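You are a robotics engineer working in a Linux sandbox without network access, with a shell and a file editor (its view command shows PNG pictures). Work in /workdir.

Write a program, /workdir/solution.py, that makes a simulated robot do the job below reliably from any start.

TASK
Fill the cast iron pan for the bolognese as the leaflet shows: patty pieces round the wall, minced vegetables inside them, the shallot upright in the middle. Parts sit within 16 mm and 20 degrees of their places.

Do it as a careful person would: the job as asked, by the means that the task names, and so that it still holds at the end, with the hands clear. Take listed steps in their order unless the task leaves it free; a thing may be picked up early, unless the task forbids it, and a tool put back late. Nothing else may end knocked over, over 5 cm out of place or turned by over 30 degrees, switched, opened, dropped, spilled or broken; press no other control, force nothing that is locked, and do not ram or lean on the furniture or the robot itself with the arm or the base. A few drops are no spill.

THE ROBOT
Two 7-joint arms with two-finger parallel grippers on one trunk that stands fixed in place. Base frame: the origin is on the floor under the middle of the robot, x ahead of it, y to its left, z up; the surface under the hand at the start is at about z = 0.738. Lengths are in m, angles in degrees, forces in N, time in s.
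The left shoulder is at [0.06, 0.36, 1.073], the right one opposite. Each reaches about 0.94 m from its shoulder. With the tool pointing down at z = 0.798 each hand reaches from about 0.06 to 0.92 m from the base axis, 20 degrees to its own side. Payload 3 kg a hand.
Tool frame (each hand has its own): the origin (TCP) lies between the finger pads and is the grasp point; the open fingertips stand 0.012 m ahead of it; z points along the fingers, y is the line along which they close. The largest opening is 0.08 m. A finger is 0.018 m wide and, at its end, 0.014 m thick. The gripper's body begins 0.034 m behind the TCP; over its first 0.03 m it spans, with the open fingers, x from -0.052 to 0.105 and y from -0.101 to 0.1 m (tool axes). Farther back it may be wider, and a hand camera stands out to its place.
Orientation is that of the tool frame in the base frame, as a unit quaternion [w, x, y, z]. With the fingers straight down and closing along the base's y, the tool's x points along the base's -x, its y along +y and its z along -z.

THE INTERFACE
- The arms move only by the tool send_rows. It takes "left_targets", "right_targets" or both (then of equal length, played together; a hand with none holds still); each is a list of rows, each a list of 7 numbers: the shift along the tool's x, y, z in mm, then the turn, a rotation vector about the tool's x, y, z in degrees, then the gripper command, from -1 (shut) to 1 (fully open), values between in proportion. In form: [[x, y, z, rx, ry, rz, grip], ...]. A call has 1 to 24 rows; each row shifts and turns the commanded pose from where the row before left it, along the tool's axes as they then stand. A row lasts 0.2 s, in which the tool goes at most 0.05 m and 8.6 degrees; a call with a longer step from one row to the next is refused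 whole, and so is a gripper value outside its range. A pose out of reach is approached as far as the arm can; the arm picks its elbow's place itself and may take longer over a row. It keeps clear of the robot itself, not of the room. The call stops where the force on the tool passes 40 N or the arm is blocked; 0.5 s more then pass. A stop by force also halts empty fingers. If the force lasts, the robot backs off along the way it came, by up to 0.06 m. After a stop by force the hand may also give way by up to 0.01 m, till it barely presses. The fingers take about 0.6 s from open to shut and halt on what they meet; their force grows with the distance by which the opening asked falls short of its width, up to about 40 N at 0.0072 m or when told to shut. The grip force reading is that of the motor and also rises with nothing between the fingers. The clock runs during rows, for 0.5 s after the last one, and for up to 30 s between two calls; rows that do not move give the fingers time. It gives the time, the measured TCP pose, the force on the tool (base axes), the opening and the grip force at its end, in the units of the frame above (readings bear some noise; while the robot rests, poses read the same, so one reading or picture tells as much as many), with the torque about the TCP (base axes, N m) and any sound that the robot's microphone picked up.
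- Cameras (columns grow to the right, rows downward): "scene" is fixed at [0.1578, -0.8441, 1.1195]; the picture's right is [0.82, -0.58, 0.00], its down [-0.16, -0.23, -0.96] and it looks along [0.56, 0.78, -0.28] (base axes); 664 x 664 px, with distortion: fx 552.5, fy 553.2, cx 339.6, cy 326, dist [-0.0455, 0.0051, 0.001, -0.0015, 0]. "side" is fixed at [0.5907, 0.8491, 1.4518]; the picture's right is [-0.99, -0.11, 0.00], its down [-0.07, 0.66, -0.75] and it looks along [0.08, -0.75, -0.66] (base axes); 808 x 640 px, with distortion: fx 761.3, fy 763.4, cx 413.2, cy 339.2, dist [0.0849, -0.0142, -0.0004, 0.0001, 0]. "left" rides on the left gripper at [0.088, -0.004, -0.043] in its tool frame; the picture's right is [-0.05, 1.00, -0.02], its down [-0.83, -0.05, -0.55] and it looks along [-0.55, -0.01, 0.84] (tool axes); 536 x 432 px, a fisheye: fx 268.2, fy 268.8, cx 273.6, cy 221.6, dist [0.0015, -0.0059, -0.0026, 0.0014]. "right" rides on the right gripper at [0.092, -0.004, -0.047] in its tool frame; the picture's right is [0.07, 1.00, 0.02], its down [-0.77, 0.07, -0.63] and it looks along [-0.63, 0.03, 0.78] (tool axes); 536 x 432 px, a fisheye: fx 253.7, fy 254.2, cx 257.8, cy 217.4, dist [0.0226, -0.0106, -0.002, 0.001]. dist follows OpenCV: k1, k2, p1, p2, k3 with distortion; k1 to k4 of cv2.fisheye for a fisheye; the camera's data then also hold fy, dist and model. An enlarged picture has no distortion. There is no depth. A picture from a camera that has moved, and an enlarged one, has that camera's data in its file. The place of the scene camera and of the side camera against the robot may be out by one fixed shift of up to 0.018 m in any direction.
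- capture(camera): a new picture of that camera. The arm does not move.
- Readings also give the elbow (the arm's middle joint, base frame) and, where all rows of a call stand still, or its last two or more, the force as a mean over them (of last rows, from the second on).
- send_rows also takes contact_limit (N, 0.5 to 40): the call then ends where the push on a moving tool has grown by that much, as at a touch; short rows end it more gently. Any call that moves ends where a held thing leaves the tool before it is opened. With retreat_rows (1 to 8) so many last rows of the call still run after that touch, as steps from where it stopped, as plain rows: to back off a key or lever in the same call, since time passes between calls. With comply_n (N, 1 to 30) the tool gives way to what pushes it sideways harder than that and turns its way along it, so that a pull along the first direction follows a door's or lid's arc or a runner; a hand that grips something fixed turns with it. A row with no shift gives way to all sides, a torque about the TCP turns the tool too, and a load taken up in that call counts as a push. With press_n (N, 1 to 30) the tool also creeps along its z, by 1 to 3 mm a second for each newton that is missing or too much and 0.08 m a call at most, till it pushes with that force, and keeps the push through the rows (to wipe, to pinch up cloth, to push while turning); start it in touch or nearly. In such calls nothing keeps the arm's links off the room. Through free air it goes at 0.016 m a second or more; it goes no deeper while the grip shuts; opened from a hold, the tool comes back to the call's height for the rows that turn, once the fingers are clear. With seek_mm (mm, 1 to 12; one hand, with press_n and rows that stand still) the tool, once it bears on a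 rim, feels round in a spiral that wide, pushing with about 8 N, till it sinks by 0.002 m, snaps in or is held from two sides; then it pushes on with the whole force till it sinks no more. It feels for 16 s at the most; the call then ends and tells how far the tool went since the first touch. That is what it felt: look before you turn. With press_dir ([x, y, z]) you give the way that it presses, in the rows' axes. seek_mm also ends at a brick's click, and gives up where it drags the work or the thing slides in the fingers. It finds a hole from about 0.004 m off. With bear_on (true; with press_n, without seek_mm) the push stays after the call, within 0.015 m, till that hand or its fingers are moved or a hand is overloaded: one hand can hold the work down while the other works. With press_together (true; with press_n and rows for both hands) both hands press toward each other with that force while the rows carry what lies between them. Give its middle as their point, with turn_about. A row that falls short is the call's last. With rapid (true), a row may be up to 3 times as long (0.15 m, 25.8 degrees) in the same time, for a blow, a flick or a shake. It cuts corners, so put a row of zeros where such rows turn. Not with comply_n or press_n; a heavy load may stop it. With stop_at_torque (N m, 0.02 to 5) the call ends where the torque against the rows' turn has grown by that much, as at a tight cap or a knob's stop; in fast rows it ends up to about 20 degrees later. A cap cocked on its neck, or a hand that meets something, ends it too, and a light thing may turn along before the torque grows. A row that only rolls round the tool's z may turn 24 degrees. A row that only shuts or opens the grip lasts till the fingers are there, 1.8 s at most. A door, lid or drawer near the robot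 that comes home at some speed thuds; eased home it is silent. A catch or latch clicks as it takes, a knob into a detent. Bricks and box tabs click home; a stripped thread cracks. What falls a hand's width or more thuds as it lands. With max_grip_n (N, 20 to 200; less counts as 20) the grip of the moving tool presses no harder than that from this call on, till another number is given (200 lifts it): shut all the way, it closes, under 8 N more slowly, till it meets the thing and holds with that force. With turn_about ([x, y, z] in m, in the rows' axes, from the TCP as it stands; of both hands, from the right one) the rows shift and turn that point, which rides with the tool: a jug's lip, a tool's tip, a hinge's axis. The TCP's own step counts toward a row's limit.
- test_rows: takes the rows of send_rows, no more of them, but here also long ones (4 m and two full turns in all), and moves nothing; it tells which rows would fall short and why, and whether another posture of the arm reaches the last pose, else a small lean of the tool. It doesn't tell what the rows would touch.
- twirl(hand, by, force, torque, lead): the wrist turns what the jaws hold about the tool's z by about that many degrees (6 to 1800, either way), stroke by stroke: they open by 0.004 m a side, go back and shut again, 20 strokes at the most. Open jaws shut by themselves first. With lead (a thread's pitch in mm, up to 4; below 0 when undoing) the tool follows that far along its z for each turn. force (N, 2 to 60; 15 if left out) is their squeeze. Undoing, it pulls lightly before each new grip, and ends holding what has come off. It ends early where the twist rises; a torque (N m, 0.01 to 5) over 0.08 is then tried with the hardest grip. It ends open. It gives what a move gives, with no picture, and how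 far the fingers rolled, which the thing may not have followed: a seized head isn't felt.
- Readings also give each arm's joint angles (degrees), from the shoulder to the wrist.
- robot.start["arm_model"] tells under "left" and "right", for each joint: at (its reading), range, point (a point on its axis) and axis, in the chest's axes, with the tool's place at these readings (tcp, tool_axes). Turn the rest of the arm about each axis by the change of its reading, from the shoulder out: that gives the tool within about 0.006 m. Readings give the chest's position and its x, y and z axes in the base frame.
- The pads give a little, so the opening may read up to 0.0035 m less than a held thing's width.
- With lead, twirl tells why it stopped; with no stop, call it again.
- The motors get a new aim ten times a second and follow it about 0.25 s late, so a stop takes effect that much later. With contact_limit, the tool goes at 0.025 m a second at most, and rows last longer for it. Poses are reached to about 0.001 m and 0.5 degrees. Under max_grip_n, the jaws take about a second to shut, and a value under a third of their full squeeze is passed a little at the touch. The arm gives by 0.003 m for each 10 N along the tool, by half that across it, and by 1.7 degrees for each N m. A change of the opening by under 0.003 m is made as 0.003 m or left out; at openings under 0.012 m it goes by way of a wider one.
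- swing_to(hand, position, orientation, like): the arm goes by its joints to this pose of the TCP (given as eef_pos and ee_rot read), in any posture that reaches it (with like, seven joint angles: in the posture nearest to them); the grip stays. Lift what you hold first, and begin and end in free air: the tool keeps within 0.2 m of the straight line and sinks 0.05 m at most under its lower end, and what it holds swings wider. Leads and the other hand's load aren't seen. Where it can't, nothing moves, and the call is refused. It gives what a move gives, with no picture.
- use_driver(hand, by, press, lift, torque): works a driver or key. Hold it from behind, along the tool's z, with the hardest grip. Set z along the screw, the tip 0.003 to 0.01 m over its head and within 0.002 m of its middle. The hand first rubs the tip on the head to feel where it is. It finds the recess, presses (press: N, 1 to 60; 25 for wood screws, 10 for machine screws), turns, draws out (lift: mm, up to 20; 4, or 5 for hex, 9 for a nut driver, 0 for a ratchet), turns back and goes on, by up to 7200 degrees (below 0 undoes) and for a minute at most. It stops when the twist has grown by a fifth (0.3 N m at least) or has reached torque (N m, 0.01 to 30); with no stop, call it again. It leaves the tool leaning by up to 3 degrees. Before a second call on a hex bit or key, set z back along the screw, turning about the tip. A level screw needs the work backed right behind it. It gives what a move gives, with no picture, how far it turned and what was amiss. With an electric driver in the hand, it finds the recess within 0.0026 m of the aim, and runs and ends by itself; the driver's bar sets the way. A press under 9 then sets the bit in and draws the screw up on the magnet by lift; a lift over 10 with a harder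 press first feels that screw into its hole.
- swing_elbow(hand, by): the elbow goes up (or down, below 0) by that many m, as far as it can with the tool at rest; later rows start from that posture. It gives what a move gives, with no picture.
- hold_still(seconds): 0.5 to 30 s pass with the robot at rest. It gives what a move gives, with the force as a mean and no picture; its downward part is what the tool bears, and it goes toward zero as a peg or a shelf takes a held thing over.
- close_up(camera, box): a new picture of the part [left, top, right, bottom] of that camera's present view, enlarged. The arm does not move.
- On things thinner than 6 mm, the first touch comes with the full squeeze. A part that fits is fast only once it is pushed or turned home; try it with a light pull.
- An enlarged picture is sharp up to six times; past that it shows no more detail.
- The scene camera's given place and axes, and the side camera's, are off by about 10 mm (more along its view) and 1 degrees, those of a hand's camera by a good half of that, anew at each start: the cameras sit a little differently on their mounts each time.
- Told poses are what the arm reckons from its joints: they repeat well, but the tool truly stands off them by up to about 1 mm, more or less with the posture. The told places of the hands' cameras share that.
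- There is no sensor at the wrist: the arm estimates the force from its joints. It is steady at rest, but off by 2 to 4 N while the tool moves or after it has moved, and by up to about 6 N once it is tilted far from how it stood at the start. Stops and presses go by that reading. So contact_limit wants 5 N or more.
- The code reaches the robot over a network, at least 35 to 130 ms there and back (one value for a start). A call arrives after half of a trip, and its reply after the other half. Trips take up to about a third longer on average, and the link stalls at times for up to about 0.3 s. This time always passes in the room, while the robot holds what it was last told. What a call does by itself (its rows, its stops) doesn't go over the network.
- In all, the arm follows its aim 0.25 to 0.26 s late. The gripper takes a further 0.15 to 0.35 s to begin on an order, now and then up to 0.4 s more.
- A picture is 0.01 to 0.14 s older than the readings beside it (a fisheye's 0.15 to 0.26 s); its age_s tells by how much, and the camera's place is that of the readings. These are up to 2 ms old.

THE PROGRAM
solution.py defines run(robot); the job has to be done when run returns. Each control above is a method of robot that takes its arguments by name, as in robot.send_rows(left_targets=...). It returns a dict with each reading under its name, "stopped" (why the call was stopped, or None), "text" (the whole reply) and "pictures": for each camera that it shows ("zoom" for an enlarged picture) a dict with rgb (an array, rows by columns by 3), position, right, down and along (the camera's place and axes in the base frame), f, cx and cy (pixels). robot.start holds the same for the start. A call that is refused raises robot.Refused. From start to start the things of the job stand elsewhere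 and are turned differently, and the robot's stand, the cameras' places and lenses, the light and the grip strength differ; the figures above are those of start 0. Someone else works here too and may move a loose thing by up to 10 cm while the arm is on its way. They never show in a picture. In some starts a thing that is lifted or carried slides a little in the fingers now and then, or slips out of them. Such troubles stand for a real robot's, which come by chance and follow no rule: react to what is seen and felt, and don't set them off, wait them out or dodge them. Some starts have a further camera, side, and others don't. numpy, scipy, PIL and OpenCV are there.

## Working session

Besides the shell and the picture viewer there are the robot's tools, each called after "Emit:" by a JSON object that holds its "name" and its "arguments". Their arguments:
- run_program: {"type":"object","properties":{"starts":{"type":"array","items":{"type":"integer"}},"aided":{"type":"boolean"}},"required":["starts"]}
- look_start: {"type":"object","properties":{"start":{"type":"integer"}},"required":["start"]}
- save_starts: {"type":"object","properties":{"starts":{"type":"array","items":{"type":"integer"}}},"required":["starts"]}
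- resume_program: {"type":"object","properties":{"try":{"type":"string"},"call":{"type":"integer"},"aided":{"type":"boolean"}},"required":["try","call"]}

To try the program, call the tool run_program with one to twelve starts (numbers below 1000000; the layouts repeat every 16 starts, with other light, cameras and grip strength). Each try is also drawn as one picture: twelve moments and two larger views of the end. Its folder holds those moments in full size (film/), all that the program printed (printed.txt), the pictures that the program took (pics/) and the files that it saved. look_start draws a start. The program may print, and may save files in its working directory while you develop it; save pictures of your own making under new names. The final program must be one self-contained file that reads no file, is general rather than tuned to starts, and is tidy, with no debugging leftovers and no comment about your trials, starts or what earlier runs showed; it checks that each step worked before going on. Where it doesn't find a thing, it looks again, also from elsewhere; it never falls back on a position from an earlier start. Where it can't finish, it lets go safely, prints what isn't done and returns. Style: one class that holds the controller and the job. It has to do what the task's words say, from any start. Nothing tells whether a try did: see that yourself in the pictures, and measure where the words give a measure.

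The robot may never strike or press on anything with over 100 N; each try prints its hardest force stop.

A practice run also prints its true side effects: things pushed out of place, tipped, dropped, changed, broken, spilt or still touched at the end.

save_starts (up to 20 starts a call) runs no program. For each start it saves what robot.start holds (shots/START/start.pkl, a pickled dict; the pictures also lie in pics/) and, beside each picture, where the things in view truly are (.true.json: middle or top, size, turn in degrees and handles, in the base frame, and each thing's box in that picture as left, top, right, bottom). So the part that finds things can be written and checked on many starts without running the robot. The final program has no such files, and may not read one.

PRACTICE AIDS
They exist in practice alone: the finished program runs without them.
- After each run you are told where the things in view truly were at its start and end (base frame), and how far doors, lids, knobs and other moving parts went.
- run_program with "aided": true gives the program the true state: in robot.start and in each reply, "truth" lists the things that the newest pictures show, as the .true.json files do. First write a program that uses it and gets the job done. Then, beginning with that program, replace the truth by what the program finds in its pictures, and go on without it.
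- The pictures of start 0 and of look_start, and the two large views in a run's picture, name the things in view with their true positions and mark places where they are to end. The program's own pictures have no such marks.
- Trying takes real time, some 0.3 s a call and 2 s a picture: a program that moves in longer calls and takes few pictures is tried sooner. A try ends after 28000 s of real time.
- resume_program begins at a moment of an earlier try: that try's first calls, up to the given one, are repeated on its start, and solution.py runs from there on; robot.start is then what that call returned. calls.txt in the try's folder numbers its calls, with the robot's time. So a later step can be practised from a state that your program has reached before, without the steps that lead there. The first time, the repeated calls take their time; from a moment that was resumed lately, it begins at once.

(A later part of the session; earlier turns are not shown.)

```bash
cd /workdir; wc -l parts/*.py; cat parts/a_head.py parts/b_motion.py
```

```text
  182 parts/a_head.py
  182 parts/b_motion.py
  265 parts/c_vision.py
  218 parts/d_pieces.py
  252 parts/e_room.py
  240 parts/f_job.py
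 1339 total
"""Fill the cast iron pan as the leaflet shows.

The hand cameras find the pan, the leaflet and the food in stereo pairs. Each piece is taken
with a light pinch, set down on its place and looked at again. Lengths are in m and angles in
degrees, unless a name says otherwise.
"""
from collections import Counter
from itertools import product
from types import SimpleNamespace

import cv2
import numpy as np
from scipy.ndimage import gaussian_filter
from scipy.optimize import least_squares, linear_sum_assignment
from scipy.spatial import ConvexHull
from scipy.spatial.transform import Rotation

UP = np.array([0.0, 0.0, 1.0])
FLAT = np.array([1.0, 1.0, 0.0])
SIDE = {"right": -1, "left": 1}
SHOULDER = {hand: np.array([0.06, 0.36 * side, 1.073]) for hand, side in SIDE.items()}

# Boxes in the tool frame as (low corner, high corner); a finger's y counts from its pad.
FINGER = np.array([[(-0.009, 0, -0.007), (0.009, 0.014, 0.0125)],
                   [(-0.0105, 0, -0.016), (0.0105, 0.021, -0.011)],
                   [(-0.0105, 0, -0.037), (0.0105, 0.026, -0.02)]])
PALM = np.array([[(-0.019, -0.101, -0.06), (0.019, 0.101, -0.0365)],
                 [(-0.027, -0.101, -0.11), (0.027, 0.101, -0.08)],
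                 [(-0.052, -0.025, -0.082), (-0.026, 0.025, -0.046)],
                 [(0.07, -0.016, -0.066), (0.098, 0.016, -0.047)],
                 [(0.03, -0.016, -0.09), (0.113, 0.016, -0.066)],
                 [(-0.045, -0.045, -0.3), (0.045, 0.045, -0.12)]])
# The wrist's motor, from the end of the arm: ahead, to the right and along the tool.
WRIST = np.array([(-0.14, -0.06, -0.05), (-0.04, 0.13, 0.05)])

# The leaflet's steps: kind, distance from the middle in pan radii, angle from a handle.
STEPS = (
    [("patty", 0.705, angle) for angle in range(0, 360, 72)],
    [("patty", 0.705, angle) for angle in range(36, 360, 72)],
    [(kind, 0.315, 60 * i) for i, kind in enumerate(("carrot", "celery", "onion") * 2)],
    [("shallot", 0.0, 0)],
)

# Outlines of the food about its upright axis: (radius, height) in pan radii.
DRUM = np.array([(0, -1), (0.85, -1), (1, -0.6), (1, 0.6), (0.85, 1), (0, 1)])
BULB = np.array([(0, -1), (0.5, -1), (0.85, -0.7), (0.97, -0.36), (1, 0.06), (0.9, 0.27),
                 (0.15, 1), (0, 1)])
OUTLINES = {"patty": DRUM * (0.143, 0.082), "shallot": BULB * (0.122, 0.17),
            **dict.fromkeys(("carrot", "celery", "onion"), DRUM * (0.107, 0.075))}

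# Hue range and saturation range of the food in log chromaticity, against the white boards.
COLOURS = {"patty": ((-35, 14), (0.18, 1.3)), "shallot": ((0, 55), (0.3, 2.0)),
           "carrot": ((-75, -22), (0.9, 4.0)), "celery": ((-130, -88), (0.5, 4.0)),
           "onion": ((-180, 180), (0.0, 0.26))}

# Ways to hold a piece: the hand's lean, the TCP's height over its middle, how far back along
# the fingers the TCP stays to gain reach, and how much worse than the best this is.
GRASPS = [(lean, rise, short, cost + (lean / 25) ** 2)
          for lean in range(-36, 73, 6)
          for rise, short, cost in ((0.006, 0, 0), (0.0095, 0, 0.8), (0.0125, 0, 6),
                                    (0.006, 0.012, 3), (0.0095, 0.012, 5))
          if not short or 20 < abs(lean) < 55]

RIM_HEIGHT = 0.414      # in pan radii
RIM_BEVEL = 0.0017
PAN_BOTTOM = 0.005
BOARD_TOP = 0.010
CRUISE = 0.11           # least height of a travelling TCP over the table
JAW_STEP = 0.003        # the jaws' smallest move
PINCH = 1.15            # N; carries a piece and is far from denting it
NEAR, FAR = 0.16, 0.28  # camera distances for one piece and for many


class Record(SimpleNamespace):
    """Named values; a record equals only itself."""
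    __eq__, __hash__ = object.__eq__, object.__hash__


class Setback(Exception):
    """A step did not work out."""


class PanMoved(Setback):
    """The pan has to be found anew."""


def unit(v):
    return v / np.linalg.norm(v, axis=-1, keepdims=True)


def heading(angle):
    """Level unit vectors at these angles from the base's x."""
    angle = np.radians(angle)
    return np.stack([np.cos(angle), np.sin(angle), np.zeros_like(angle)], -1)


def bearing(v):
    return np.degrees(np.arctan2(v[..., 1], v[..., 0]))


def wrapped(angle):
    return (angle + 180) % 360 - 180


def apart(a, b):
    """Distance as seen from above."""
    return np.sqrt((a[..., 0] - b[..., 0]) ** 2 + (a[..., 1] - b[..., 1]) ** 2)


def dot(a, b):
    return (a * b).sum(-1)


def tilt(axis):
    return np.degrees(np.arccos(np.clip(axis[..., 2], -1, 1)))


def tilting(axis):
    """Rotation vector that takes the vertical to this axis."""
    return heading(bearing(axis) + 90) * np.radians(tilt(axis))[..., None]


def yawing(angle):
    return Rotation.from_rotvec(np.multiply.outer(angle, UP), degrees=True)


def attitude(yaw, lean):
    """Fingers down, leant about the closing line (camera up), then turned about the vertical."""
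    angles = np.stack(np.broadcast_arrays(yaw, 180 + lean), -1)
    return Rotation.from_euler("ZY", angles, degrees=True)


def box_edges(low, high, spacing):
    """Points along the edges of a box."""
    axes = [np.linspace(a, b, round((b - a) / spacing + 1.5)) for a, b in zip(low, high)]
    grid = np.stack(np.meshgrid(*axes), -1).reshape(-1, 3)
    return grid[((grid == low) | (grid == high)).sum(1) >= 2]


def outside(*gaps):
    """Distance from a block, given how far beyond each of its faces; below 0 inside."""
    gaps = np.stack(gaps)
    return np.sqrt((np.maximum(gaps, 0) ** 2).sum(0)) + np.minimum(gaps.max(0), 0)


def penalty(value, easy, limit):
    """A cost that grows from the easy value to the limit and is endless past it."""
    share = np.maximum((value - easy) / (limit - easy), 0)
    return np.where(share > 1, np.inf, 8 * share ** 2)


def blur(image, sigma):
    return cv2.GaussianBlur(image.astype(np.float32), (0, 0), sigma)


def grown(mask, pixels):
    """The mask widened by so many pixels, or narrowed if they are below 0."""
    disc = cv2.getStructuringElement(cv2.MORPH_ELLIPSE, (2 * round(abs(pixels)) + 1,) * 2)
    return (cv2.dilate if pixels > 0 else cv2.erode)(mask.astype(np.uint8), disc) > 0


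class PanFiller:
    """The controller of both arms and the job."""

    def __init__(self, robot):
        self.robot = robot
        self.state = robot.start
        self.grip = dict.fromkeys(SIDE, 1.0)
        self.parked = dict.fromkeys(SIDE, False)
        self.camera = {hand: self.camera_on_tool(hand) for hand in SIDE}
        self.mount_error = {hand: np.zeros(6) for hand in SIDE}
        self.white = {}
        self.table = 0.738
        self.work_y = 0.0
        self.pan = self.leaflet = self.board = None
        self.pieces = []
        self.fresh = []
        self.last_spot = None
        self.unfound = 0
        self.setbacks = 0
        self.chance = np.random.default_rng(0)

    # ---------------------------------------------------------------- arms

    def pose(self, hand):
        w, *xyz = self.state[f"{hand}_ee_rot"]
        return np.array(self.state[f"{hand}_eef_pos"]), Rotation.from_quat([*xyz, w])

    def opening(self, hand):
        return self.state[f"{hand}_gripper_width"]

    @staticmethod
    def to_polar(hand, position, rotation):
        """Poses as radius, bearing and height from the shoulder, two tilts and the twist."""
        angle = bearing(position - SHOULDER[hand])
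        local = yawing(-angle) * rotation
        swing = tilting(-local.apply(UP))
        twist = bearing((Rotation.from_rotvec(-swing) * local).apply([-1, 0, 0]))
        return np.stack([apart(position, SHOULDER[hand]), angle, position[..., 2], swing[..., 0],
                         swing[..., 1], wrapped(twist + 45 * SIDE[hand])], -1)

    @staticmethod
    def from_polar(hand, polar):
        radius, angle, height, *swing, twist = polar.T
        position = SHOULDER[hand] * FLAT + heading(angle) * radius[:, None] + UP * height[:, None]
        swing = Rotation.from_rotvec(np.stack([*swing, 0 * twist], -1))
        return position, yawing(angle) * swing * attitude(twist - 45 * SIDE[hand], 0)

    def twist(self, hand):
        return self.to_polar(hand, *self.pose(hand))[5]

    @staticmethod
    def posture(hand, position, rotation):
        """Distance from shoulder to wrist, the wrist's bend and its roll, with the elbow up."""
        upper, fore = 0.3266, 0.3928
        x, y, z = np.moveaxis(rotation.as_matrix(), -1, 0)
        forearm = flange = position - 0.207 * z - SHOULDER[hand]
        for _ in range(3):
            offset = unit(forearm - dot(forearm, z)[..., None] * z)
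            wrist = flange - 0.088 * offset
            span = np.linalg.norm(wrist, axis=-1)
            cosine = np.minimum((span ** 2 + fore ** 2 - upper ** 2) / (2 * span * fore), 1)
            slope = (np.arcsin(wrist[..., 2] / span) - np.arccos(cosine) - 0.2116)[..., None]
            forearm = np.cos(slope) * heading(bearing(wrist)) + np.sin(slope) * UP
        bend = np.arccos(dot(forearm, z)) * np.sign(dot(offset, wrist * FLAT))
        roll = np.degrees(np.arctan2(-dot(offset, y), -dot(offset, x)))
        return span, np.degrees(bend), wrapped(roll + 45 * SIDE[hand])

    def path(self, hand, corners, stride=0.045):
        """Poses a row apart along these polar corners."""
        polar = [corners[:1]]
        for start, end in zip(corners, corners[1:]):
            position, rotation = self.from_polar(hand, np.linspace(start, end, 11))
            shift = np.linalg.norm(np.diff(position, axis=0), axis=1).max() / stride
            turn = np.degrees((rotation[:-1].inv() * rotation[1:]).magnitude().max()) / 8
            polar.append(np.linspace(start, end, int(10 * max(shift, turn) + 1.999))[1:])
        return self.from_polar(hand, np.vstack([*polar, corners[-1], corners[-1]]))

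    def order(self, control, **arguments):
        try:
            self.state = control(**arguments)
        except self.robot.Refused as refusal:
            raise Setback(f"a move was refused: {refusal}") from refusal

    def send(self, hand, steps, **options):
        """Play these steps with the present grip; tells why the arm stopped, if it did."""
        rows = [[*map(float, step), self.grip[hand]] for step in steps]
        for first in range(0, len(rows), 24):
            self.order(self.robot.send_rows, **{f"{hand}_targets": rows[first:first + 24]},
                       **options)
            if self.state["stopped"]:
                break
        return self.state["stopped"]

    def follow(self, hand, position, rotation, **options):
        back = rotation[:-1].inv()
        return self.send(hand, np.c_[1000 * back.apply(np.diff(position, axis=0)),
                                     (back * rotation[1:]).as_rotvec(degrees=True)], **options)

    def move(self, hand, position, rotation, stride=0.045, **options):
        corners = [self.to_polar(hand, *pose) for pose in (self.pose(hand), (position, rotation))]
        return self.follow(hand, *self.path(hand, np.array(corners), stride), **options)

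    def creep(self, hand, position, rotation, stride=0.004):
        """Move slowly and stop at a touch; tells how far short of the goal the hand is."""
        self.move(hand, position, rotation, stride, contact_limit=6)
        return self.shortfall(hand, position)

    def shortfall(self, hand, position):
        return np.linalg.norm(self.pose(hand)[0] - position)

    def route(self, hand, goal):
        """A path up, over and down, drawn in as far as the room and the wrist call for."""
        ends = np.array([self.to_polar(hand, *self.pose(hand)), goal])
        lifted = ends.copy()
        lifted[:, 2] = np.maximum(ends[:, 2], self.table + CRUISE)
        routes = []
        for radius in (1.0, 0.78, 0.72, 0.66, 0.6, 0.54):
            for kept_tilt in (1.0, 0.5, 0.0):
                inner = lifted * (1, 1, 1, kept_tilt, kept_tilt, 1)
                inner[:, 0] = np.minimum(inner[:, 0], radius)
                poses = self.path(hand, np.array([ends[0], lifted[0], *inner, lifted[1], ends[1]]))
                span, bend, roll = self.posture(hand, *poses)
                faults = [(span.max() - 0.705) / 0.005, (25 - bend.min()) / 4,
                          (abs(roll).max() - 160) / 4]
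                if self.leaflet:
                    room = self.off_room(self.hand_points(hand, *poses, self.opening(hand)))
                    if room.min() < min(room[0].min() - 0.002, 0):
                        continue
                    faults.append((0.025 - room.min()) / 0.005)
                routes.append((np.maximum(faults, 0).sum() + len(span) / 30, poses))
        if not routes:
            raise Setback(f"the {hand} hand has no clear way")
        return min(routes, key=lambda route: route[0])[1]

    def travel(self, hand, position, rotation, tolerance=0.02):
        """Go to a pose in free air, with the other arm out of the way."""
        for other in SIDE:
            if other != hand:
                self.park(other)
        self.parked[hand] = False
        stop = self.follow(hand, *self.route(hand, self.to_polar(hand, position, rotation)))
        if not stop and self.shortfall(hand, position) > tolerance:
            stop = self.move(hand, position, rotation)
        if stop or self.shortfall(hand, position) > tolerance:
            raise Setback(f"the {hand} hand did not get there: {stop or 'out of reach'}")

    def tuck_elbow(self, hand):
        """Bring an elbow that has drifted outward back over its arm."""
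        outward = heading(bearing(self.pose(hand)[0] - SHOULDER[hand]) + 90 * SIDE[hand])
        elbow = self.state[f"{hand}_elbow"] - SHOULDER[hand]
        if elbow @ outward > 0.07:
            self.order(self.robot.swing_elbow, hand=hand, by=0.15)

    def park(self, hand):
        """Wait high over the near edge of the hand's own board."""
        if not self.parked[hand]:
            position = np.array([0.46, self.work_y + 0.42 * SIDE[hand], 1.0])
            polar = self.to_polar(hand, position, attitude(0, 0))
            polar[5] = self.twist(hand)
            self.tuck_elbow(hand)
            if self.follow(hand, *self.route(hand, polar)):
                raise Setback(f"the {hand} hand was stopped on its way back")
            self.parked[hand] = True

    def wait(self, seconds):
        self.order(self.robot.hold_still, seconds=seconds)

    def set_opening(self, hand, width):
        self.grip[hand] = float(min(width / 0.04 - 1, 1))
        if self.send(hand, np.zeros((1, 6))):
            self.wait(1.0)

    def squeeze(self, hand, readings):
        """Mean grip force over the present reading and further ones."""
        forces = [self.state[f"{hand}_finger_force"]]
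        while len(forces) < readings:
            self.wait(0.5)
            forces.append(self.state[f"{hand}_finger_force"])
        return np.mean(forces)

    def holding(self, hand):
        return self.squeeze(hand, 1) > PINCH or self.squeeze(hand, 6) > 0.33

    def pinch(self, hand, width):
        """Close to about this width, then by single millimetres until a light force is felt.

        An order for two thirds of a step is carried out as a whole one. The opening asked thus
        stays above the one reached, and the jaws do not bear down on the soft food.
        """
        aim = width
        while aim > width - 0.0065:
            for _ in range(round((self.opening(hand) - aim) / JAW_STEP)):
                self.set_opening(hand, self.opening(hand) - 0.00205)
                if self.squeeze(hand, 1) > PINCH:
                    break
            felt = self.squeeze(hand, 4)
            if felt > PINCH:
                return True
            aim = min(aim, self.opening(hand) - (0.001 if felt > 0.35 else 0.002))
            self.set_opening(hand, aim + JAW_STEP + 0.004)
            self.set_opening(hand, aim + JAW_STEP)
        return False
```

```bash
cd /workdir; cat parts/f_job.py; cat tmp/debug_tail.py; cat tmp/build.sh
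```

```text
    # ---------------------------------------------------------------- looking

    def view_from(self, hand, eye, yaw, lean):
        rotation = attitude(yaw, lean)
        self.travel(hand, np.array(eye) - rotation.apply(self.camera[hand].eye), rotation)
        self.wait(1.0)
        return self.capture(hand)

    def calibrate(self, hand, pan_middle):
        """Find how a camera sits on its bracket, and what white looks like to it."""
        side = SIDE[hand]
        board = pan_middle * FLAT + (0, 0.34 * side, self.table + BOARD_TOP)
        eye = (0.62 - 0.02 * self.setbacks, board[1], 0.99)
        views = [self.view_from(hand, eye, yaw * side, lean)
                 for yaw, lean in ((80, 10), (0, 0), (0, 36), (-90, 10), (-170, 0))]
        views.insert(0, views.pop(2))
        error = self.fit_mount(views)
        self.white[hand] = self.white_of([self.plan_view(view, board, 0.15, 0.002)
                                          for view in views])
        self.mount_error[hand] = error

    def view_pan(self, hand="right"):
        """A picture from high over the pan; after a setback, from a little elsewhere."""
        eye = (0.52, 0.05 * SIDE[hand] - 0.05, 1.12) + 0.02 * self.jitter(3) * FLAT
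        return self.view_from(hand, eye, -15 * SIDE[hand], 15)

    def find_pan(self):
        """Locate the pan, feel for the height of its floor, and locate the leaflet."""
        rough_middle = self.spot_pan(self.view_pan())[0]
        self.work_y = rough_middle[1]
        for hand in ("left", "right"):
            if hand not in self.white:
                self.calibrate(hand, rough_middle)
        pan = self.fit_pan(self.view_pan())
        if not self.leaflet:
            rotation = attitude(0, 0)
            self.travel("right", pan.middle + (self.table + 0.05) * UP, rotation)
            shortfall = self.creep("right", pan.middle + (self.table - 0.01) * UP, rotation, 0.002)
            table = self.pose("right")[0][2] - FINGER[0, 1, 2] - PAN_BOTTOM
            view = self.view_pan()
            if shortfall < 0.003 or apart(self.fit_pan(view).middle, pan.middle) > 0.01:
                raise Setback("the pan's floor was not felt")
            self.table = table
            pan = self.fit_pan(view)
            eyes = [pan.middle + (-0.1, side, 1.08) for side in (0.01, -0.07)]
            self.leaflet = self.fit_leaflet(
                [self.view_from("right", eye, 0, -12) for eye in eyes], pan)
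        self.pan = pan

    def look(self, hand, spot, distance, twist=None):
        """Take a stereo pair of a spot and bring the list of pieces up to date."""
        spot = spot * FLAT + (self.table + 0.025) * UP
        first, second = self.viewpoint(hand, spot, distance, 0.045 + distance / 8,
                                       self.twist(hand) if twist is None else twist)
        half_angle = 32 if distance == NEAR else 38
        self.grip[hand] = 1.0
        self.travel(hand, *first)
        self.wait(1.0)
        views = [self.close_up(hand, spot, half_angle)]
        position, rotation = self.pose(hand)
        self.move(hand, position + second[0] - first[0], rotation)
        self.wait(1.0)
        views.append(self.close_up(hand, spot, half_angle))
        scan = self.stereo(views, spot, distance * half_angle / 52, 0.0003 + distance / 550)
        found = self.find_pieces(scan, self.white[hand])
        self.pieces = found + [piece for piece in self.pieces
                               if not self.overlaps(piece, found) and not self.gone(scan, piece)]
        self.fresh = found if distance == NEAR else []
        self.board = self.find_board(scan.plans[0]) if distance == NEAR else None

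    def gone(self, scan, piece):
        return (self.in_view(scan, piece)
                and not any(self.shows(plan, piece) for plan in scan.plans))

    def shows(self, plan, piece):
        """Whether a plan view has this piece where it is thought to be."""
        contour, contrast = self.contour(plan, piece)
        chroma = plan.chroma[self.silhouette(plan, piece)]
        return (contrast > 0.45 and abs(self.excess_mm(plan, piece, contour)).mean() < 2.8
                and self.colour_misfit(piece.kind, np.median(chroma, 0)) < 1.5)

    def missing(self):
        needed = Counter(kind for step in STEPS for kind, _, _ in step)
        return (needed - Counter(piece.kind for piece in self.pieces)).total()

    def search(self):
        """Look over the boards and then all round them, until no piece is missing."""
        boards = ((-0.1, 0.26), (-0.1, 0.44), (0.14, 0.44), (0.14, 0.26))
        beyond = ((-0.24, 0.1), (-0.26, 0.34), (-0.18, 0.54), (0.1, 0.54), (0.28, 0.36))
        spots = [self.by_pan(back, side * out) for ring in (boards, beyond)
                 for side in (-1, 1) for back, out in ring] + [self.pan.middle]
        if self.last_spot is not None:
            spots = sorted([self.last_spot, *spots], key=lambda spot: apart(spot, self.last_spot))
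        for spot in spots:
            if self.missing():
                try:
                    self.look(self.nearest_hand(spot), spot, FAR)
                except Setback as setback:
                    print(f"Searching on: {setback}")

    def check_piece(self, hand, piece):
        view = self.close_up(hand, piece.middle, 26)
        sight = unit(view.eye - piece.middle)
        plan = self.plan_view(view, piece.middle, 0.05, 0.0006, bearing(sight) + 90, sight)
        self.describe(plan, self.white[hand])
        if not self.shows(plan, piece):
            raise Setback(f"the {piece.kind} is no longer where it was seen")

    def check_pan(self, hand):
        """Make sure that the rim still shows where it was measured; in doubt, from high up."""
        pan, view = self.pan, self.capture(hand)
        edge = self.rim_points(view, pan.middle, pan.radius, 0.025)
        rays = unit(edge - view.eye)
        past_load = rays @ unit(self.pose(hand)[0] - view.eye) < 0.95
        on_rim = abs((apart(edge, pan.middle) - pan.radius) * rays[:, 2]) < 0.0035
        if on_rim[past_load].sum() < 0.62 * max(past_load.sum(), 30):
            now = self.fit_pan(self.view_pan(hand))
            if apart(now.middle, pan.middle) > 0.005 or abs(wrapped(now.angle - pan.angle)) > 4:
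                raise PanMoved("the pan is no longer where it was seen")

    # ---------------------------------------------------------------- the job

    @staticmethod
    def over(pose, height):
        """A pose backed off upward, parallel to the pads."""
        position, rotation = pose
        closing = rotation.apply([0, 1, 0])
        return position + height * unit(UP - closing[2] * closing), rotation

    def rise(self, hand):
        """Leave a piece slowly, then go up to the travelling height."""
        self.move(hand, *self.over(self.pose(hand), 0.025), 0.008)
        position, rotation = self.pose(hand)
        self.move(hand, np.maximum(position, (-9, -9, self.table + CRUISE)), rotation, 0.025)

    def take(self, move):
        hand, piece = move.hand, move.piece
        self.set_opening(hand, move.opening)
        try:
            self.travel(hand, *self.over(move.pick, 0.022 + self.size(piece.kind)[1]), 0.004)
            self.check_piece(hand, piece)
            shortfall = self.creep(hand, *move.pick)
            if self.state["stopped"]:
                self.move(hand, *self.over(self.pose(hand), 0.002))
            if shortfall > 0.005:
                raise Setback(f"the fingers did not get down beside the {piece.kind}")
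            if not self.pinch(hand, self.width(piece.kind)):
                self.set_opening(hand, move.opening)
                raise Setback(f"the fingers did not feel the {piece.kind}")
        finally:
            self.rise(hand)

    def set_down(self, hand, pose):
        """Lower what the hand holds onto a pose and let go of it."""
        self.travel(hand, *self.over(pose, 0.028), 0.006)
        if self.creep(hand, *pose) > 0.02:
            raise Setback("something lies under the piece")
        self.set_opening(hand, self.opening(hand) + 2 * JAW_STEP)
        self.rise(hand)

    def carry(self, move):
        """Bring a held piece to its place, or else back to where it lay."""
        hand, piece = move.hand, move.piece
        self.pieces.remove(piece)
        try:
            if self.holding(hand):
                position, rotation = move.put
                self.travel(hand, position * FLAT + (self.table + CRUISE) * UP, rotation)
            if not self.holding(hand):
                raise Setback(f"the {piece.kind} slipped from the fingers")
            self.check_pan(hand)
            self.set_down(hand, move.put)
        except Setback:
            if self.holding(hand):
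                self.set_down(hand, move.pick)
            self.last_spot = self.pose(hand)[0]
            raise
        piece.middle, piece.axis = move.place.middle, UP
        self.pieces.append(piece)
        self.last_spot = self.pan.middle if self.in_pan(piece) else piece.middle

    def advance(self):
        """Move one piece and look at the result."""
        for _ in range(5):
            if self.missing() > self.unfound:
                self.search()
                self.unfound = self.missing()
            steps, loose = self.progress()
            if not steps:
                return
            move = self.next_move(steps, loose)
            if np.isinf(move.cost):
                doubtful = self.wanted(steps, loose) or steps[0]
                spot = self.chance.choice([thing.middle for thing in doubtful])
                self.look(self.nearest_hand(spot), spot, NEAR)
                raise Setback("no piece can be brought to an open place")
            self.last_spot = move.piece.middle
            if move.piece in self.fresh:
                self.take(move)
                self.carry(move)
                return self.look(move.hand, self.last_spot, FAR)
            self.look(move.hand, move.piece.middle, NEAR, self.to_polar(move.hand, *move.pick)[5])
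        raise Setback("no piece was seen well enough to take it")

    def open_places(self):
        if not self.pan:
            return [kind for step in STEPS for kind, _, _ in step]
        return [place.kind for places in self.progress()[0] for place in places]

    def fill(self):
        """Work until the pan is full, or until a dozen rounds have brought nothing."""
        fewest, idle = len(self.open_places()), 0
        while self.open_places() and idle < 12:
            try:
                if not self.pan:
                    self.find_pan()
                self.advance()
            except Setback as setback:
                print(f"Trying again: {setback}")
                self.setbacks, self.unfound, self.fresh = self.setbacks + 1, 0, []
                if isinstance(setback, PanMoved):
                    self.pieces = [piece for piece in self.pieces if not self.in_pan(piece)]
                    self.pan, self.last_spot = None, self.pan.middle
            idle += 1
            if len(self.open_places()) < fewest:
                fewest, idle, self.setbacks = len(self.open_places()), 0, 0

    def run(self):
        self.fill()
        for hand in SIDE:
            try:
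                self.park(hand)
            except Setback as setback:
                print(f"Not done: {setback}")
        left = ", ".join(f"{count} {kind}" for kind, count in Counter(self.open_places()).items())
        print(f"Not done: the pan still lacks {left}" if left else "The pan is filled.")


def run(robot):
    PanFiller(robot).run()


import pickle, traceback, time as _time
np.set_printoptions(suppress=True, precision=3, linewidth=200)
class Debug(PanFiller):
    def __init__(s, robot):
        super().__init__(robot); s.n = 0; s.forces = []
    def say(s, *a):
        with open('log.txt', 'a') as f: _print(f"[{s.state['time']:.0f}]", *a, file=f)
    def dump(s, tag, **kw):
        def plain(x):
            if isinstance(x, Record): return {k: (v.astype(np.uint8) if k == 'rgb' else plain(v)) for k, v in vars(x).items()}
            if isinstance(x, (list, tuple)): return [plain(a) for a in x]
            return x
        s.n += 1
        pickle.dump({k: plain(v) for k, v in dict(kw, pan=s.pan, leaflet=s.leaflet, table=s.table, white=s.white, pieces=s.pieces, state={k: v for k, v in s.state.items() if k != 'pictures'}).items()}, open(f'd{s.n:03d}_{tag}.pkl', 'wb'))
    def stereo(s, views, middle, half, step):
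        s.dump('scan', views=views, middle=middle, half=half, step=step, hand=[h for h in SIDE if not s.parked[h]][0])
        return super().stereo(views, middle, half, step)
    def find_pan(s):
        super().find_pan(); s.say('PAN', s.pan.middle, round(s.pan.radius, 4), s.pan.angle, 'table', round(s.table, 4), 'leaf', s.leaflet.foot, round(s.leaflet.half, 3), tilt(s.leaflet.axes[2]).round(1), s.mount_error)
    def tuck_elbow(s, h):
        e = s.state[h + '_elbow']; super().tuck_elbow(h)
        if e != s.state[h + '_elbow']: s.say('ELBOW', h, e, s.state[h + '_elbow'], s.state['stopped'])
    def fit_pan(s, v):
        p = super().fit_pan(v); s.say('FITPAN', p.middle, round(p.radius, 4), p.angle); return p
    def settle(s, p, o):
        p.raw = (round(1000 * (p.middle[2] - s.table - s.size(p.kind)[1]), 1), round(float(tilt(p.axis)))); super().settle(p, o)
    def find_pieces(s, scan, white):
        t = _time.process_time(); f = super().find_pieces(scan, white)
        s.say(f'LOOK d{s.n} {"N" if scan.step < 0.0007 else "F"} {_time.process_time() - t:.1f}s', ' '.join(f"{p.kind[:2]}({p.middle[0]:.3f},{p.middle[1]:.3f} z{p.raw[0]} t{p.raw[1]} D{p.doubt:.1f})" for p in f)); return f
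    def send(s, hand, steps, **o):
        r = super().send(hand, steps, **o)
        if r: s.say('STOP', hand, r, s.state[hand + '_eef_pos'], s.state[hand + '_force'])
        for l in s.state['text'].split('\n'):
            if 'sound' in l.lower() or 'thud' in l.lower(): s.say('SOUND', l)
        return r
    def take(s, m):
        s.say(f'TAKE {m.hand} {m.piece.kind} {m.piece.middle} t{tilt(m.piece.axis):.0f} -> {m.place.middle} cost {m.cost:.1f} slack {1000 * (m.opening - s.width(m.piece.kind)):.0f} lean {tilt(-m.pick[1].apply(UP)):.0f}/{tilt(-m.put[1].apply(UP)):.0f} rise {1000 * (m.pick[0][2] - m.piece.middle[2]):.1f}/{1000 * (m.put[0][2] - m.place.middle[2]):.1f}'); super().take(m)
    def squeeze(s, hand, n):
        f = super().squeeze(hand, n); s.forces.append(f"{1000 * s.opening(hand):.1f}:{f:.1f}" + ('' if n == 1 else 'm')); return f
    def pinch(s, hand, w):
        s.forces = []; r = super().pinch(hand, w); s.say(f'PINCH {1000 * w:.1f}', *s.forces, r); s.forces = []; return r
    def carry(s, m):
        try: super().carry(m)
        finally: s.say('CARRY', *s.forces)
    def creep(s, hand, p, r, *a):
        e0 = s.pose(hand)[0] - p; x = super().creep(hand, p, r, *a); s.say('CREEP', (1000 * e0).round(1), (1000 * (s.pose(hand)[0] - p)).round(1), np.degrees((s.pose(hand)[1] * r.inv()).magnitude()).round(1), s.state[hand + '_force']); return x
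    def close_up(s, *a): s.last_view = super().close_up(*a); return s.last_view
    def capture(s, *a): s.last_view = super().capture(*a); return s.last_view
    def check_piece(s, hand, piece):
        try: super().check_piece(hand, piece)
        finally: s.dump('piece', view=s.last_view, piece=piece, hand=hand)
    def check_pan(s, hand, *a):
        try: super().check_pan(hand, *a)
        finally: s.dump('pan', view=s.last_view, hand=hand)


_print = print
def print(*a): _D.say('PRINT', *a); _print(*[str(x)[:90] for x in a])
def run(robot):
    global _D
    _D = Debug(robot); _D.run()
    try: _D.look('right', _D.pan.middle, FAR); _D.park('right')
    except Setback: pass
cd /workdir; cat parts/*.py > solution.py; [ "$1" = d ] && cat tmp/debug_tail.py $2 >> solution.py; python3 -c "import ast;ast.parse(open('solution.py').read())"; wc -l solution.py
```

```bash
cd /workdir; for s in 225 227 241; do echo == $s; ls runs/019_start$s | tr '\n' ' ' | cut -c1-400; echo; cut -c1-200 runs/019_start$s/log.txt | head -30; done
```

```text
== 225
calls.txt d001_scan.pkl d002_scan.pkl d003_scan.pkl d004_scan.pkl d005_scan.pkl d006_scan.pkl d007_scan.pkl d008_scan.pkl d009_scan.pkl d010_scan.pkl d011_piece.pkl d012_pan.pkl d013_scan.pkl d014_scan.pkl d015_piece.pkl d016_pan.pkl d017_scan.pkl d018_scan.pkl d019_piece.pkl d020_pan.pkl d021_scan.pkl d022_scan.pkl d023_piece.pkl d024_pan.pkl d025_scan.pkl d026_scan.pkl d027_piece.pkl d028_pan.pk

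[66] FITPAN [ 0.66  -0.196  0.   ] 0.1539 -94.0
[73] STOP right stopped in row 16 (right hand): the force on the tool changed by as much as was asked; the commanded pose now lies on the row's line, as far along as the tool got [0.6603, -0.1946, 0.7
[73] CREEP [ 0.3  0.7 60. ] [ 0.2  1.1 35.3] 0.3 [0.2, -1.3, 0.6]
[77] FITPAN [ 0.66  -0.195  0.   ] 0.1538 -94.0
[77] FITPAN [ 0.657 -0.194  0.   ] 0.1507 -94.0
[84] PAN [ 0.657 -0.194  0.   ] 0.1507 -94.0 table 0.7458 leaf [ 0.831 -0.203  0.746] 0.226 59.9 {'right': array([ 0.002, -0.006,  0.   , -0.01 ,  0.01 ,  0.012]), 'left': array([-0.003, -0.006,  0.00
[92] LOOK d2 F 2.5s pa(0.641,-0.444 z10.7 t2 D1.0) pa(0.640,-0.557 z10.6 t3 D1.3) pa(0.524,-0.612 z9.9 t3 D1.6)
[103] LOOK d3 F 2.3s pa(0.524,-0.612 z10.7 t1 D1.5) pa(0.640,-0.556 z10.9 t2 D1.6) pa(0.670,-0.645 z10.9 t2 D1.4)
[114] LOOK d4 F 1.3s ca(0.746,-0.543 z11.2 t3 D0.9) pa(0.671,-0.647 z11.8 t4 D1.6) on(0.808,-0.546 z9.9 t3 D1.4) ca(0.823,-0.487 z10.0 t10 D1.4) pa(0.775,-0.622 z11.3 t2 D1.5)
[123] LOOK d5 F 1.5s ca(0.745,-0.543 z10.2 t3 D0.9) on(0.809,-0.546 z10.3 t2 D1.0) ca(0.823,-0.488 z10.1 t2 D1.3) pa(0.641,-0.444 z10.8 t2 D1.7) pa(0.777,-0.621 z10.6 t3 D1.8)
[135] LOOK d6 F 5.3s ce(0.727,0.066 z7.7 t3 D0.9) pa(0.566,0.024 z8.2 t2 D1.1) pa(0.528,0.108 z8.1 t1 D1.2) pa(0.644,0.162 z7.9 t2 D1.3) pa(0.649,0.087 z8.1 t2 D1.5) pa(0.627,0.238 z8.0 t3 D1.9)
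[148] LOOK d7 F 2.1s pa(0.627,0.239 z9.2 t5 D1.4) pa(0.642,0.162 z9.6 t4 D1.5) sh(0.707,0.324 z-1.6 t3 D1.7)
[157] LOOK d8 F 1.9s ce(0.860,0.127 z-0.7 t2 D1.0) sh(0.708,0.323 z-1.0 t8 D1.5)
[166] LOOK d9 F 1.1s ce(0.860,0.127 z-0.8 t7 D1.0) ce(0.727,0.066 z9.3 t6 D1.1) pa(0.642,0.162 z8.7 t2 D1.5) on(0.869,0.056 z-0.8 t3 D1.0) pa(0.650,0.087 z9.4 t4 D1.6)
[176] LOOK d10 N 0.3s pa(0.643,0.162 z8.9 t3 D1.2) pa(0.627,0.238 z8.7 t3 D1.4)
[176] TAKE left patty [0.643 0.162 0.768] t0 -> [ 0.601 -0.103  0.763] cost 6.0 slack 12 lean 6/6 rise 9.5/14.5
[184] CREEP [ 0.4  0.2 34.3] [ 0.6 -0.8 -0.4] 0.2 [-1.1, -2.0, -1.5]
[193] PINCH 41.0 50.0:0.0 46.9:0.1 44.1:0.0 41.6:2.1 41.6:1.8m True
[203] CREEP [ 0.2 -0.1 27.7] [-0.   0.1  0.4] 0.3 [-0.7, -1.0, 1.4]
[208] CARRY 41.3:1.2 41.3:1.6
[217] LOOK d13 F 0.3s pa(0.601,-0.102 z4.2 t5 D1.3)
[227] LOOK d14 N 0.3s pa(0.627,0.237 z9.1 t3 D1.2)
[227] TAKE left patty [0.627 0.237 0.768] t0 -> [ 0.554 -0.219  0.763] cost 6.8 slack 12 lean 6/6 rise 9.5/14.5
[235] CREEP [-0.1 -0.  34.5] [ 0.2 -0.1  0.3] 0.2 [-1.3, -0.1, 0.9]
[244] PINCH 41.0 50.0:0.1 46.9:0.0 44.1:0.1 41.6:1.8 41.6:1.7m True
[256] CREEP [ 0.4 -0.2 28.1] [-0.1 -0.1  0. ] 0.3 [-2.0, 1.1, -0.3]
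[261] CARRY 41.6:1.9 41.6:2.3
[268] LOOK d17 F 0.5s pa(0.553,-0.219 z3.0 t1 D1.3) pa(0.601,-0.101 z2.5 t4 D1.4)
[285] LOOK d18 N 0.2s pa(0.641,-0.443 z10.7 t3 D1.2)
[285] TAKE right patty [ 0.641 -0.443  0.768] t0 -> [ 0.65  -0.3    0.763] cost 6.6 slack 12 lean 36/36 rise 9.5/10.5
== 227
calls.txt d001_scan.pkl d002_scan.pkl d003_scan.pkl d004_scan.pkl d005_scan.pkl d006_scan.pkl d007_scan.pkl d008_scan.pkl d009_scan.pkl d010_piece.pkl d011_pan.pkl d012_scan.pkl d013_scan.pkl d014_piece.pkl d015_pan.pkl d016_scan.pkl d017_scan.pkl d018_piece.pkl d019_pan.pkl d020_scan.pkl d021_scan.pkl d022_piece.pkl d023_pan.pkl d024_scan.pkl d025_scan.pkl d026_piece.pkl d027_pan.pkl d028_scan.pk

[66] FITPAN [ 0.735 -0.146  0.   ] 0.138 -71.0
[73] STOP right stopped in row 22 (right hand): the force on the tool changed by as much as was asked; the commanded pose now lies on the row's line, as far along as the tool got [0.736, -0.1458, 0.74
[73] CREEP [ 1.2  0.4 60.7] [ 1.4  0.5 21.3] 0.2 [-0.3, 0.4, 1.9]
[78] FITPAN [ 0.735 -0.146  0.   ] 0.1379 -71.5
[78] FITPAN [ 0.738 -0.147  0.   ] 0.1401 -71.5
[85] PAN [ 0.738 -0.147  0.   ] 0.1401 -71.5 table 0.7318 leaf [ 0.927 -0.131  0.732] 0.206 59.6 {'right': array([ 0.001, -0.002,  0.003,  0.011, -0.005, -0.004]), 'left': array([-0.003,  0.003,  0.00
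[93] LOOK d2 F 2.5s ce(0.792,-0.539 z9.7 t0 D0.6) pa(0.630,-0.493 z10.1 t2 D0.8) on(0.739,-0.351 z5.0 t27 D0.8) ce(0.843,-0.461 z10.1 t3 D0.8) pa(0.637,-0.446 z10.3 t2 D1.1) pa(0.719,-0.502 z10.1 t3 D
[103] LOOK d3 F 2.1s ce(0.793,-0.539 z9.2 t1 D0.6) pa(0.637,-0.444 z9.9 t2 D1.1) pa(0.719,-0.502 z9.6 t2 D1.2) pa(0.630,-0.492 z9.8 t2 D1.4) pa(0.713,-0.587 z9.5 t3 D1.4)
[116] LOOK d4 F 0.4s ce(0.843,-0.461 z8.1 t6 D0.9) pa(0.905,-0.492 z8.5 t7 D1.4)
[124] LOOK d5 F 0.5s ce(0.843,-0.461 z10.1 t5 D0.7) pa(0.904,-0.493 z10.1 t1 D1.0)
[135] LOOK d6 F 4.6s on(0.792,0.081 z9.8 t5 D1.2) pa(0.664,0.091 z10.6 t2 D1.3) pa(0.670,0.273 z10.8 t8 D1.5) pa(0.555,0.127 z10.7 t5 D1.5) pa(0.551,0.023 z5.4 t25 D1.7)
[147] LOOK d7 F 2.6s pa(0.669,0.271 z11.0 t3 D1.4) ca(0.718,0.271 z10.3 t5 D1.1) pa(0.523,0.265 z10.9 t5 D1.5)
[157] LOOK d8 F 1.0s ca(0.717,0.272 z10.0 t2 D1.5) sh(0.875,0.271 z2.0 t2 D1.0) ca(0.787,0.214 z11.2 t2 D1.3)
[166] LOOK d9 N 0.7s ca(0.718,0.271 z10.9 t3 D0.5) pa(0.669,0.271 z11.2 t2 D1.0)
[166] TAKE left patty [0.669 0.271 0.753] t0 -> [ 0.658 -0.09   0.748] cost 4.1 slack 12 lean 0/0 rise 9.5/10.5
[175] CREEP [ 1.1  0.3 33.4] [-0.1  0.5  0.3] 0.4 [-1.0, -1.1, 0.8]
[180] STOP left stopped in row 1 (left hand): the held thing left the tool; the commanded pose is now the measured one [0.6686, 0.272, 0.7631] [-1.1, -1.0, 0.7]
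[185] PINCH 38.1 47.2:0.0 44.0:0.0 40.8:0.1 38.8:3.1 38.8:3.3m True
[196] STOP left stopped in row 10 (left hand): the force on the tool changed by as much as was asked; the commanded pose now lies on the row's line, as far along as the tool got [0.6578, -0.0898, 0.75
[196] CREEP [-0.2 -0.3 28.5] [ 0.  -0.2 -0.7] 0.2 [-0.2, -0.1, 2.4]
[201] CARRY 38.8:2.6 38.8:3.1
[207] LOOK d12 F 1.2s pa(0.657,-0.087 z5.3 t2 D1.0)
[214] ELBOW left [0.3489, 0.238, 1.1639] [0.3039, 0.19, 1.2071] None
[225] LOOK d13 N 0.4s pa(0.636,-0.445 z9.2 t4 D1.1) pa(0.629,-0.493 z9.4 t4 D1.1)
[225] TAKE right patty [ 0.636 -0.445  0.753] t0 -> [ 0.77  -0.241  0.748] cost 5.1 slack 12 lean 0/0 rise 9.5/10.5
[233] CREEP [-0.3 -0.3 34.2] [-0.4  0.3 -0.2] 0.2 [1.7, 1.0, 1.3]
[238] STOP right stopped in row 1 (right hand): the held thing left the tool; the commanded pose is now the measured one [0.636, -0.4447, 0.7626] [1.6, 0.8, 1.2]
[243] PINCH 38.1 47.2:0.0 44.0:0.0 40.8:0.1 38.8:3.2 38.8:3.2m True
[253] CREEP [ 0.1  0.  27.7] [ 0.3 -0.1 -0.4] 0.2 [-0.5, -0.2, 0.1]
[258] CARRY 38.8:3.3 38.8:3.5
== 241
calls.txt d001_scan.pkl d002_scan.pkl d003_scan.pkl d004_scan.pkl d005_scan.pkl d006_scan.pkl d007_scan.pkl d008_scan.pkl d009_scan.pkl d010_piece.pkl d011_pan.pkl d012_scan.pkl d013_scan.pkl d014_piece.pkl d015_pan.pkl d016_scan.pkl d017_scan.pkl d018_piece.pkl d019_pan.pkl d020_scan.pkl d021_scan.pkl d022_piece.pkl d023_pan.pkl d024_scan.pkl d025_scan.pkl d026_piece.pkl d027_pan.pkl d028_scan.pk

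[65] FITPAN [ 0.66  -0.196  0.   ] 0.1535 -94.0
[72] STOP right stopped in row 16 (right hand): the force on the tool changed by as much as was asked; the commanded pose now lies on the row's line, as far along as the tool got [0.6606, -0.1965, 0.7
[72] CREEP [ 0.5 -1.  60.3] [ 0.8 -0.2 35.1] 0.1 [2.5, 1.4, -2.6]
[76] FITPAN [ 0.66  -0.197  0.   ] 0.1536 -94.0
[76] FITPAN [ 0.657 -0.195  0.   ] 0.1506 -94.0
[83] PAN [ 0.657 -0.195  0.   ] 0.1506 -94.0 table 0.7456 leaf [ 0.83  -0.203  0.746] 0.225 59.8 {'right': array([-0.001,  0.006, -0.   ,  0.002,  0.009,  0.001]), 'left': array([ 0.002, -0.001, -0.01
[91] LOOK d2 F 4.2s pa(0.523,-0.613 z9.4 t2 D1.3) pa(0.641,-0.444 z10.1 t7 D1.5)
[102] LOOK d3 F 5.1s pa(0.524,-0.612 z10.5 t3 D1.3) pa(0.640,-0.556 z9.4 t8 D1.4) pa(0.670,-0.647 z9.2 t5 D2.0)
[117] LOOK d4 F 1.5s pa(0.669,-0.646 z9.7 t6 D1.2) ca(0.744,-0.542 z8.5 t3 D0.9) pa(0.775,-0.621 z9.7 t4 D1.3) on(0.807,-0.546 z9.8 t3 D1.7)
[126] LOOK d5 F 0.8s ca(0.744,-0.543 z10.4 t2 D0.8) on(0.807,-0.545 z10.3 t4 D1.0) pa(0.775,-0.622 z10.9 t2 D1.2) ca(0.822,-0.487 z10.5 t3 D1.2)
[136] LOOK d6 F 5.7s ce(0.727,0.067 z8.5 t2 D0.9) pa(0.567,0.025 z9.2 t2 D1.1) pa(0.528,0.109 z9.8 t5 D1.3) pa(0.649,0.088 z8.8 t2 D1.7) pa(0.627,0.239 z10.1 t6 D1.9) pa(0.643,0.162 z9.1 t10 D1.9)
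[149] LOOK d7 F 1.7s pa(0.627,0.239 z10.1 t6 D1.6) pa(0.643,0.162 z10.0 t4 D1.7) sh(0.708,0.325 z-0.7 t7 D1.6)
[158] LOOK d8 F 1.5s sh(0.707,0.325 z-0.4 t1 D1.3) pa(0.642,0.162 z10.0 t5 D1.7) ce(0.861,0.128 z-0.7 t3 D1.4) on(0.870,0.056 z-0.4 t1 D1.4)
[169] LOOK d9 N 0.2s pa(0.644,0.163 z10.8 t3 D1.4) pa(0.627,0.239 z10.7 t2 D1.4)
[169] TAKE left patty [0.644 0.163 0.768] t0 -> [ 0.601 -0.105  0.763] cost 6.0 slack 12 lean 6/6 rise 9.5/14.5
[176] CREEP [-0.2 -0.  34.1] [-0.4 -0.2 -0.2] 0.1 [0.0, -0.9, -0.9]
[185] PINCH 41.0 49.9:0.0 47.0:0.1 44.1:0.0 41.5:1.8 41.5:1.9m True
[195] CREEP [ 0.2  0.6 28.1] [-0.5  0.3  0.1] 0.3 [-0.3, -1.3, -0.5]
[200] CARRY 41.5:1.8 41.5:1.6
[208] LOOK d12 F 0.3s pa(0.600,-0.103 z5.8 t1 D1.0)
[218] LOOK d13 N 0.1s pa(0.627,0.238 z10.9 t4 D1.3)
[218] TAKE left patty [0.627 0.238 0.768] t0 -> [ 0.554 -0.22   0.763] cost 6.8 slack 12 lean 6/6 rise 9.5/14.5
[226] CREEP [-0.1  0.8 34.2] [ 0.1 -0.7  0.1] 0.2 [-1.1, -2.5, -0.6]
[235] PINCH 41.0 50.5:0.1 47.6:0.0 44.4:0.1 41.8:1.2 41.8:1.3m True
[246] CREEP [-0.1 -0.7 28.3] [ 0.4 -0.4  0.1] 0.4 [-2.9, -1.8, 0.5]
[250] CARRY 41.8:1.7 41.8:1.6
[258] LOOK d16 F 0.3s pa(0.560,-0.219 z5.9 t1 D0.9) pa(0.599,-0.103 z6.1 t2 D1.1)
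[271] LOOK d17 N 0.7s pa(0.775,-0.621 z9.9 t5 D1.3)
[271] TAKE right patty [ 0.775 -0.621  0.768] t0 -> [ 0.65  -0.301  0.763] cost 6.2 slack 12 lean 36/36 rise 9.5/10.5
[278] CREEP [ 1.  -0.6 35. ] [ 0.2  0.3 -0.6] 0.1 [2.7, -0.8, -3.0]
```

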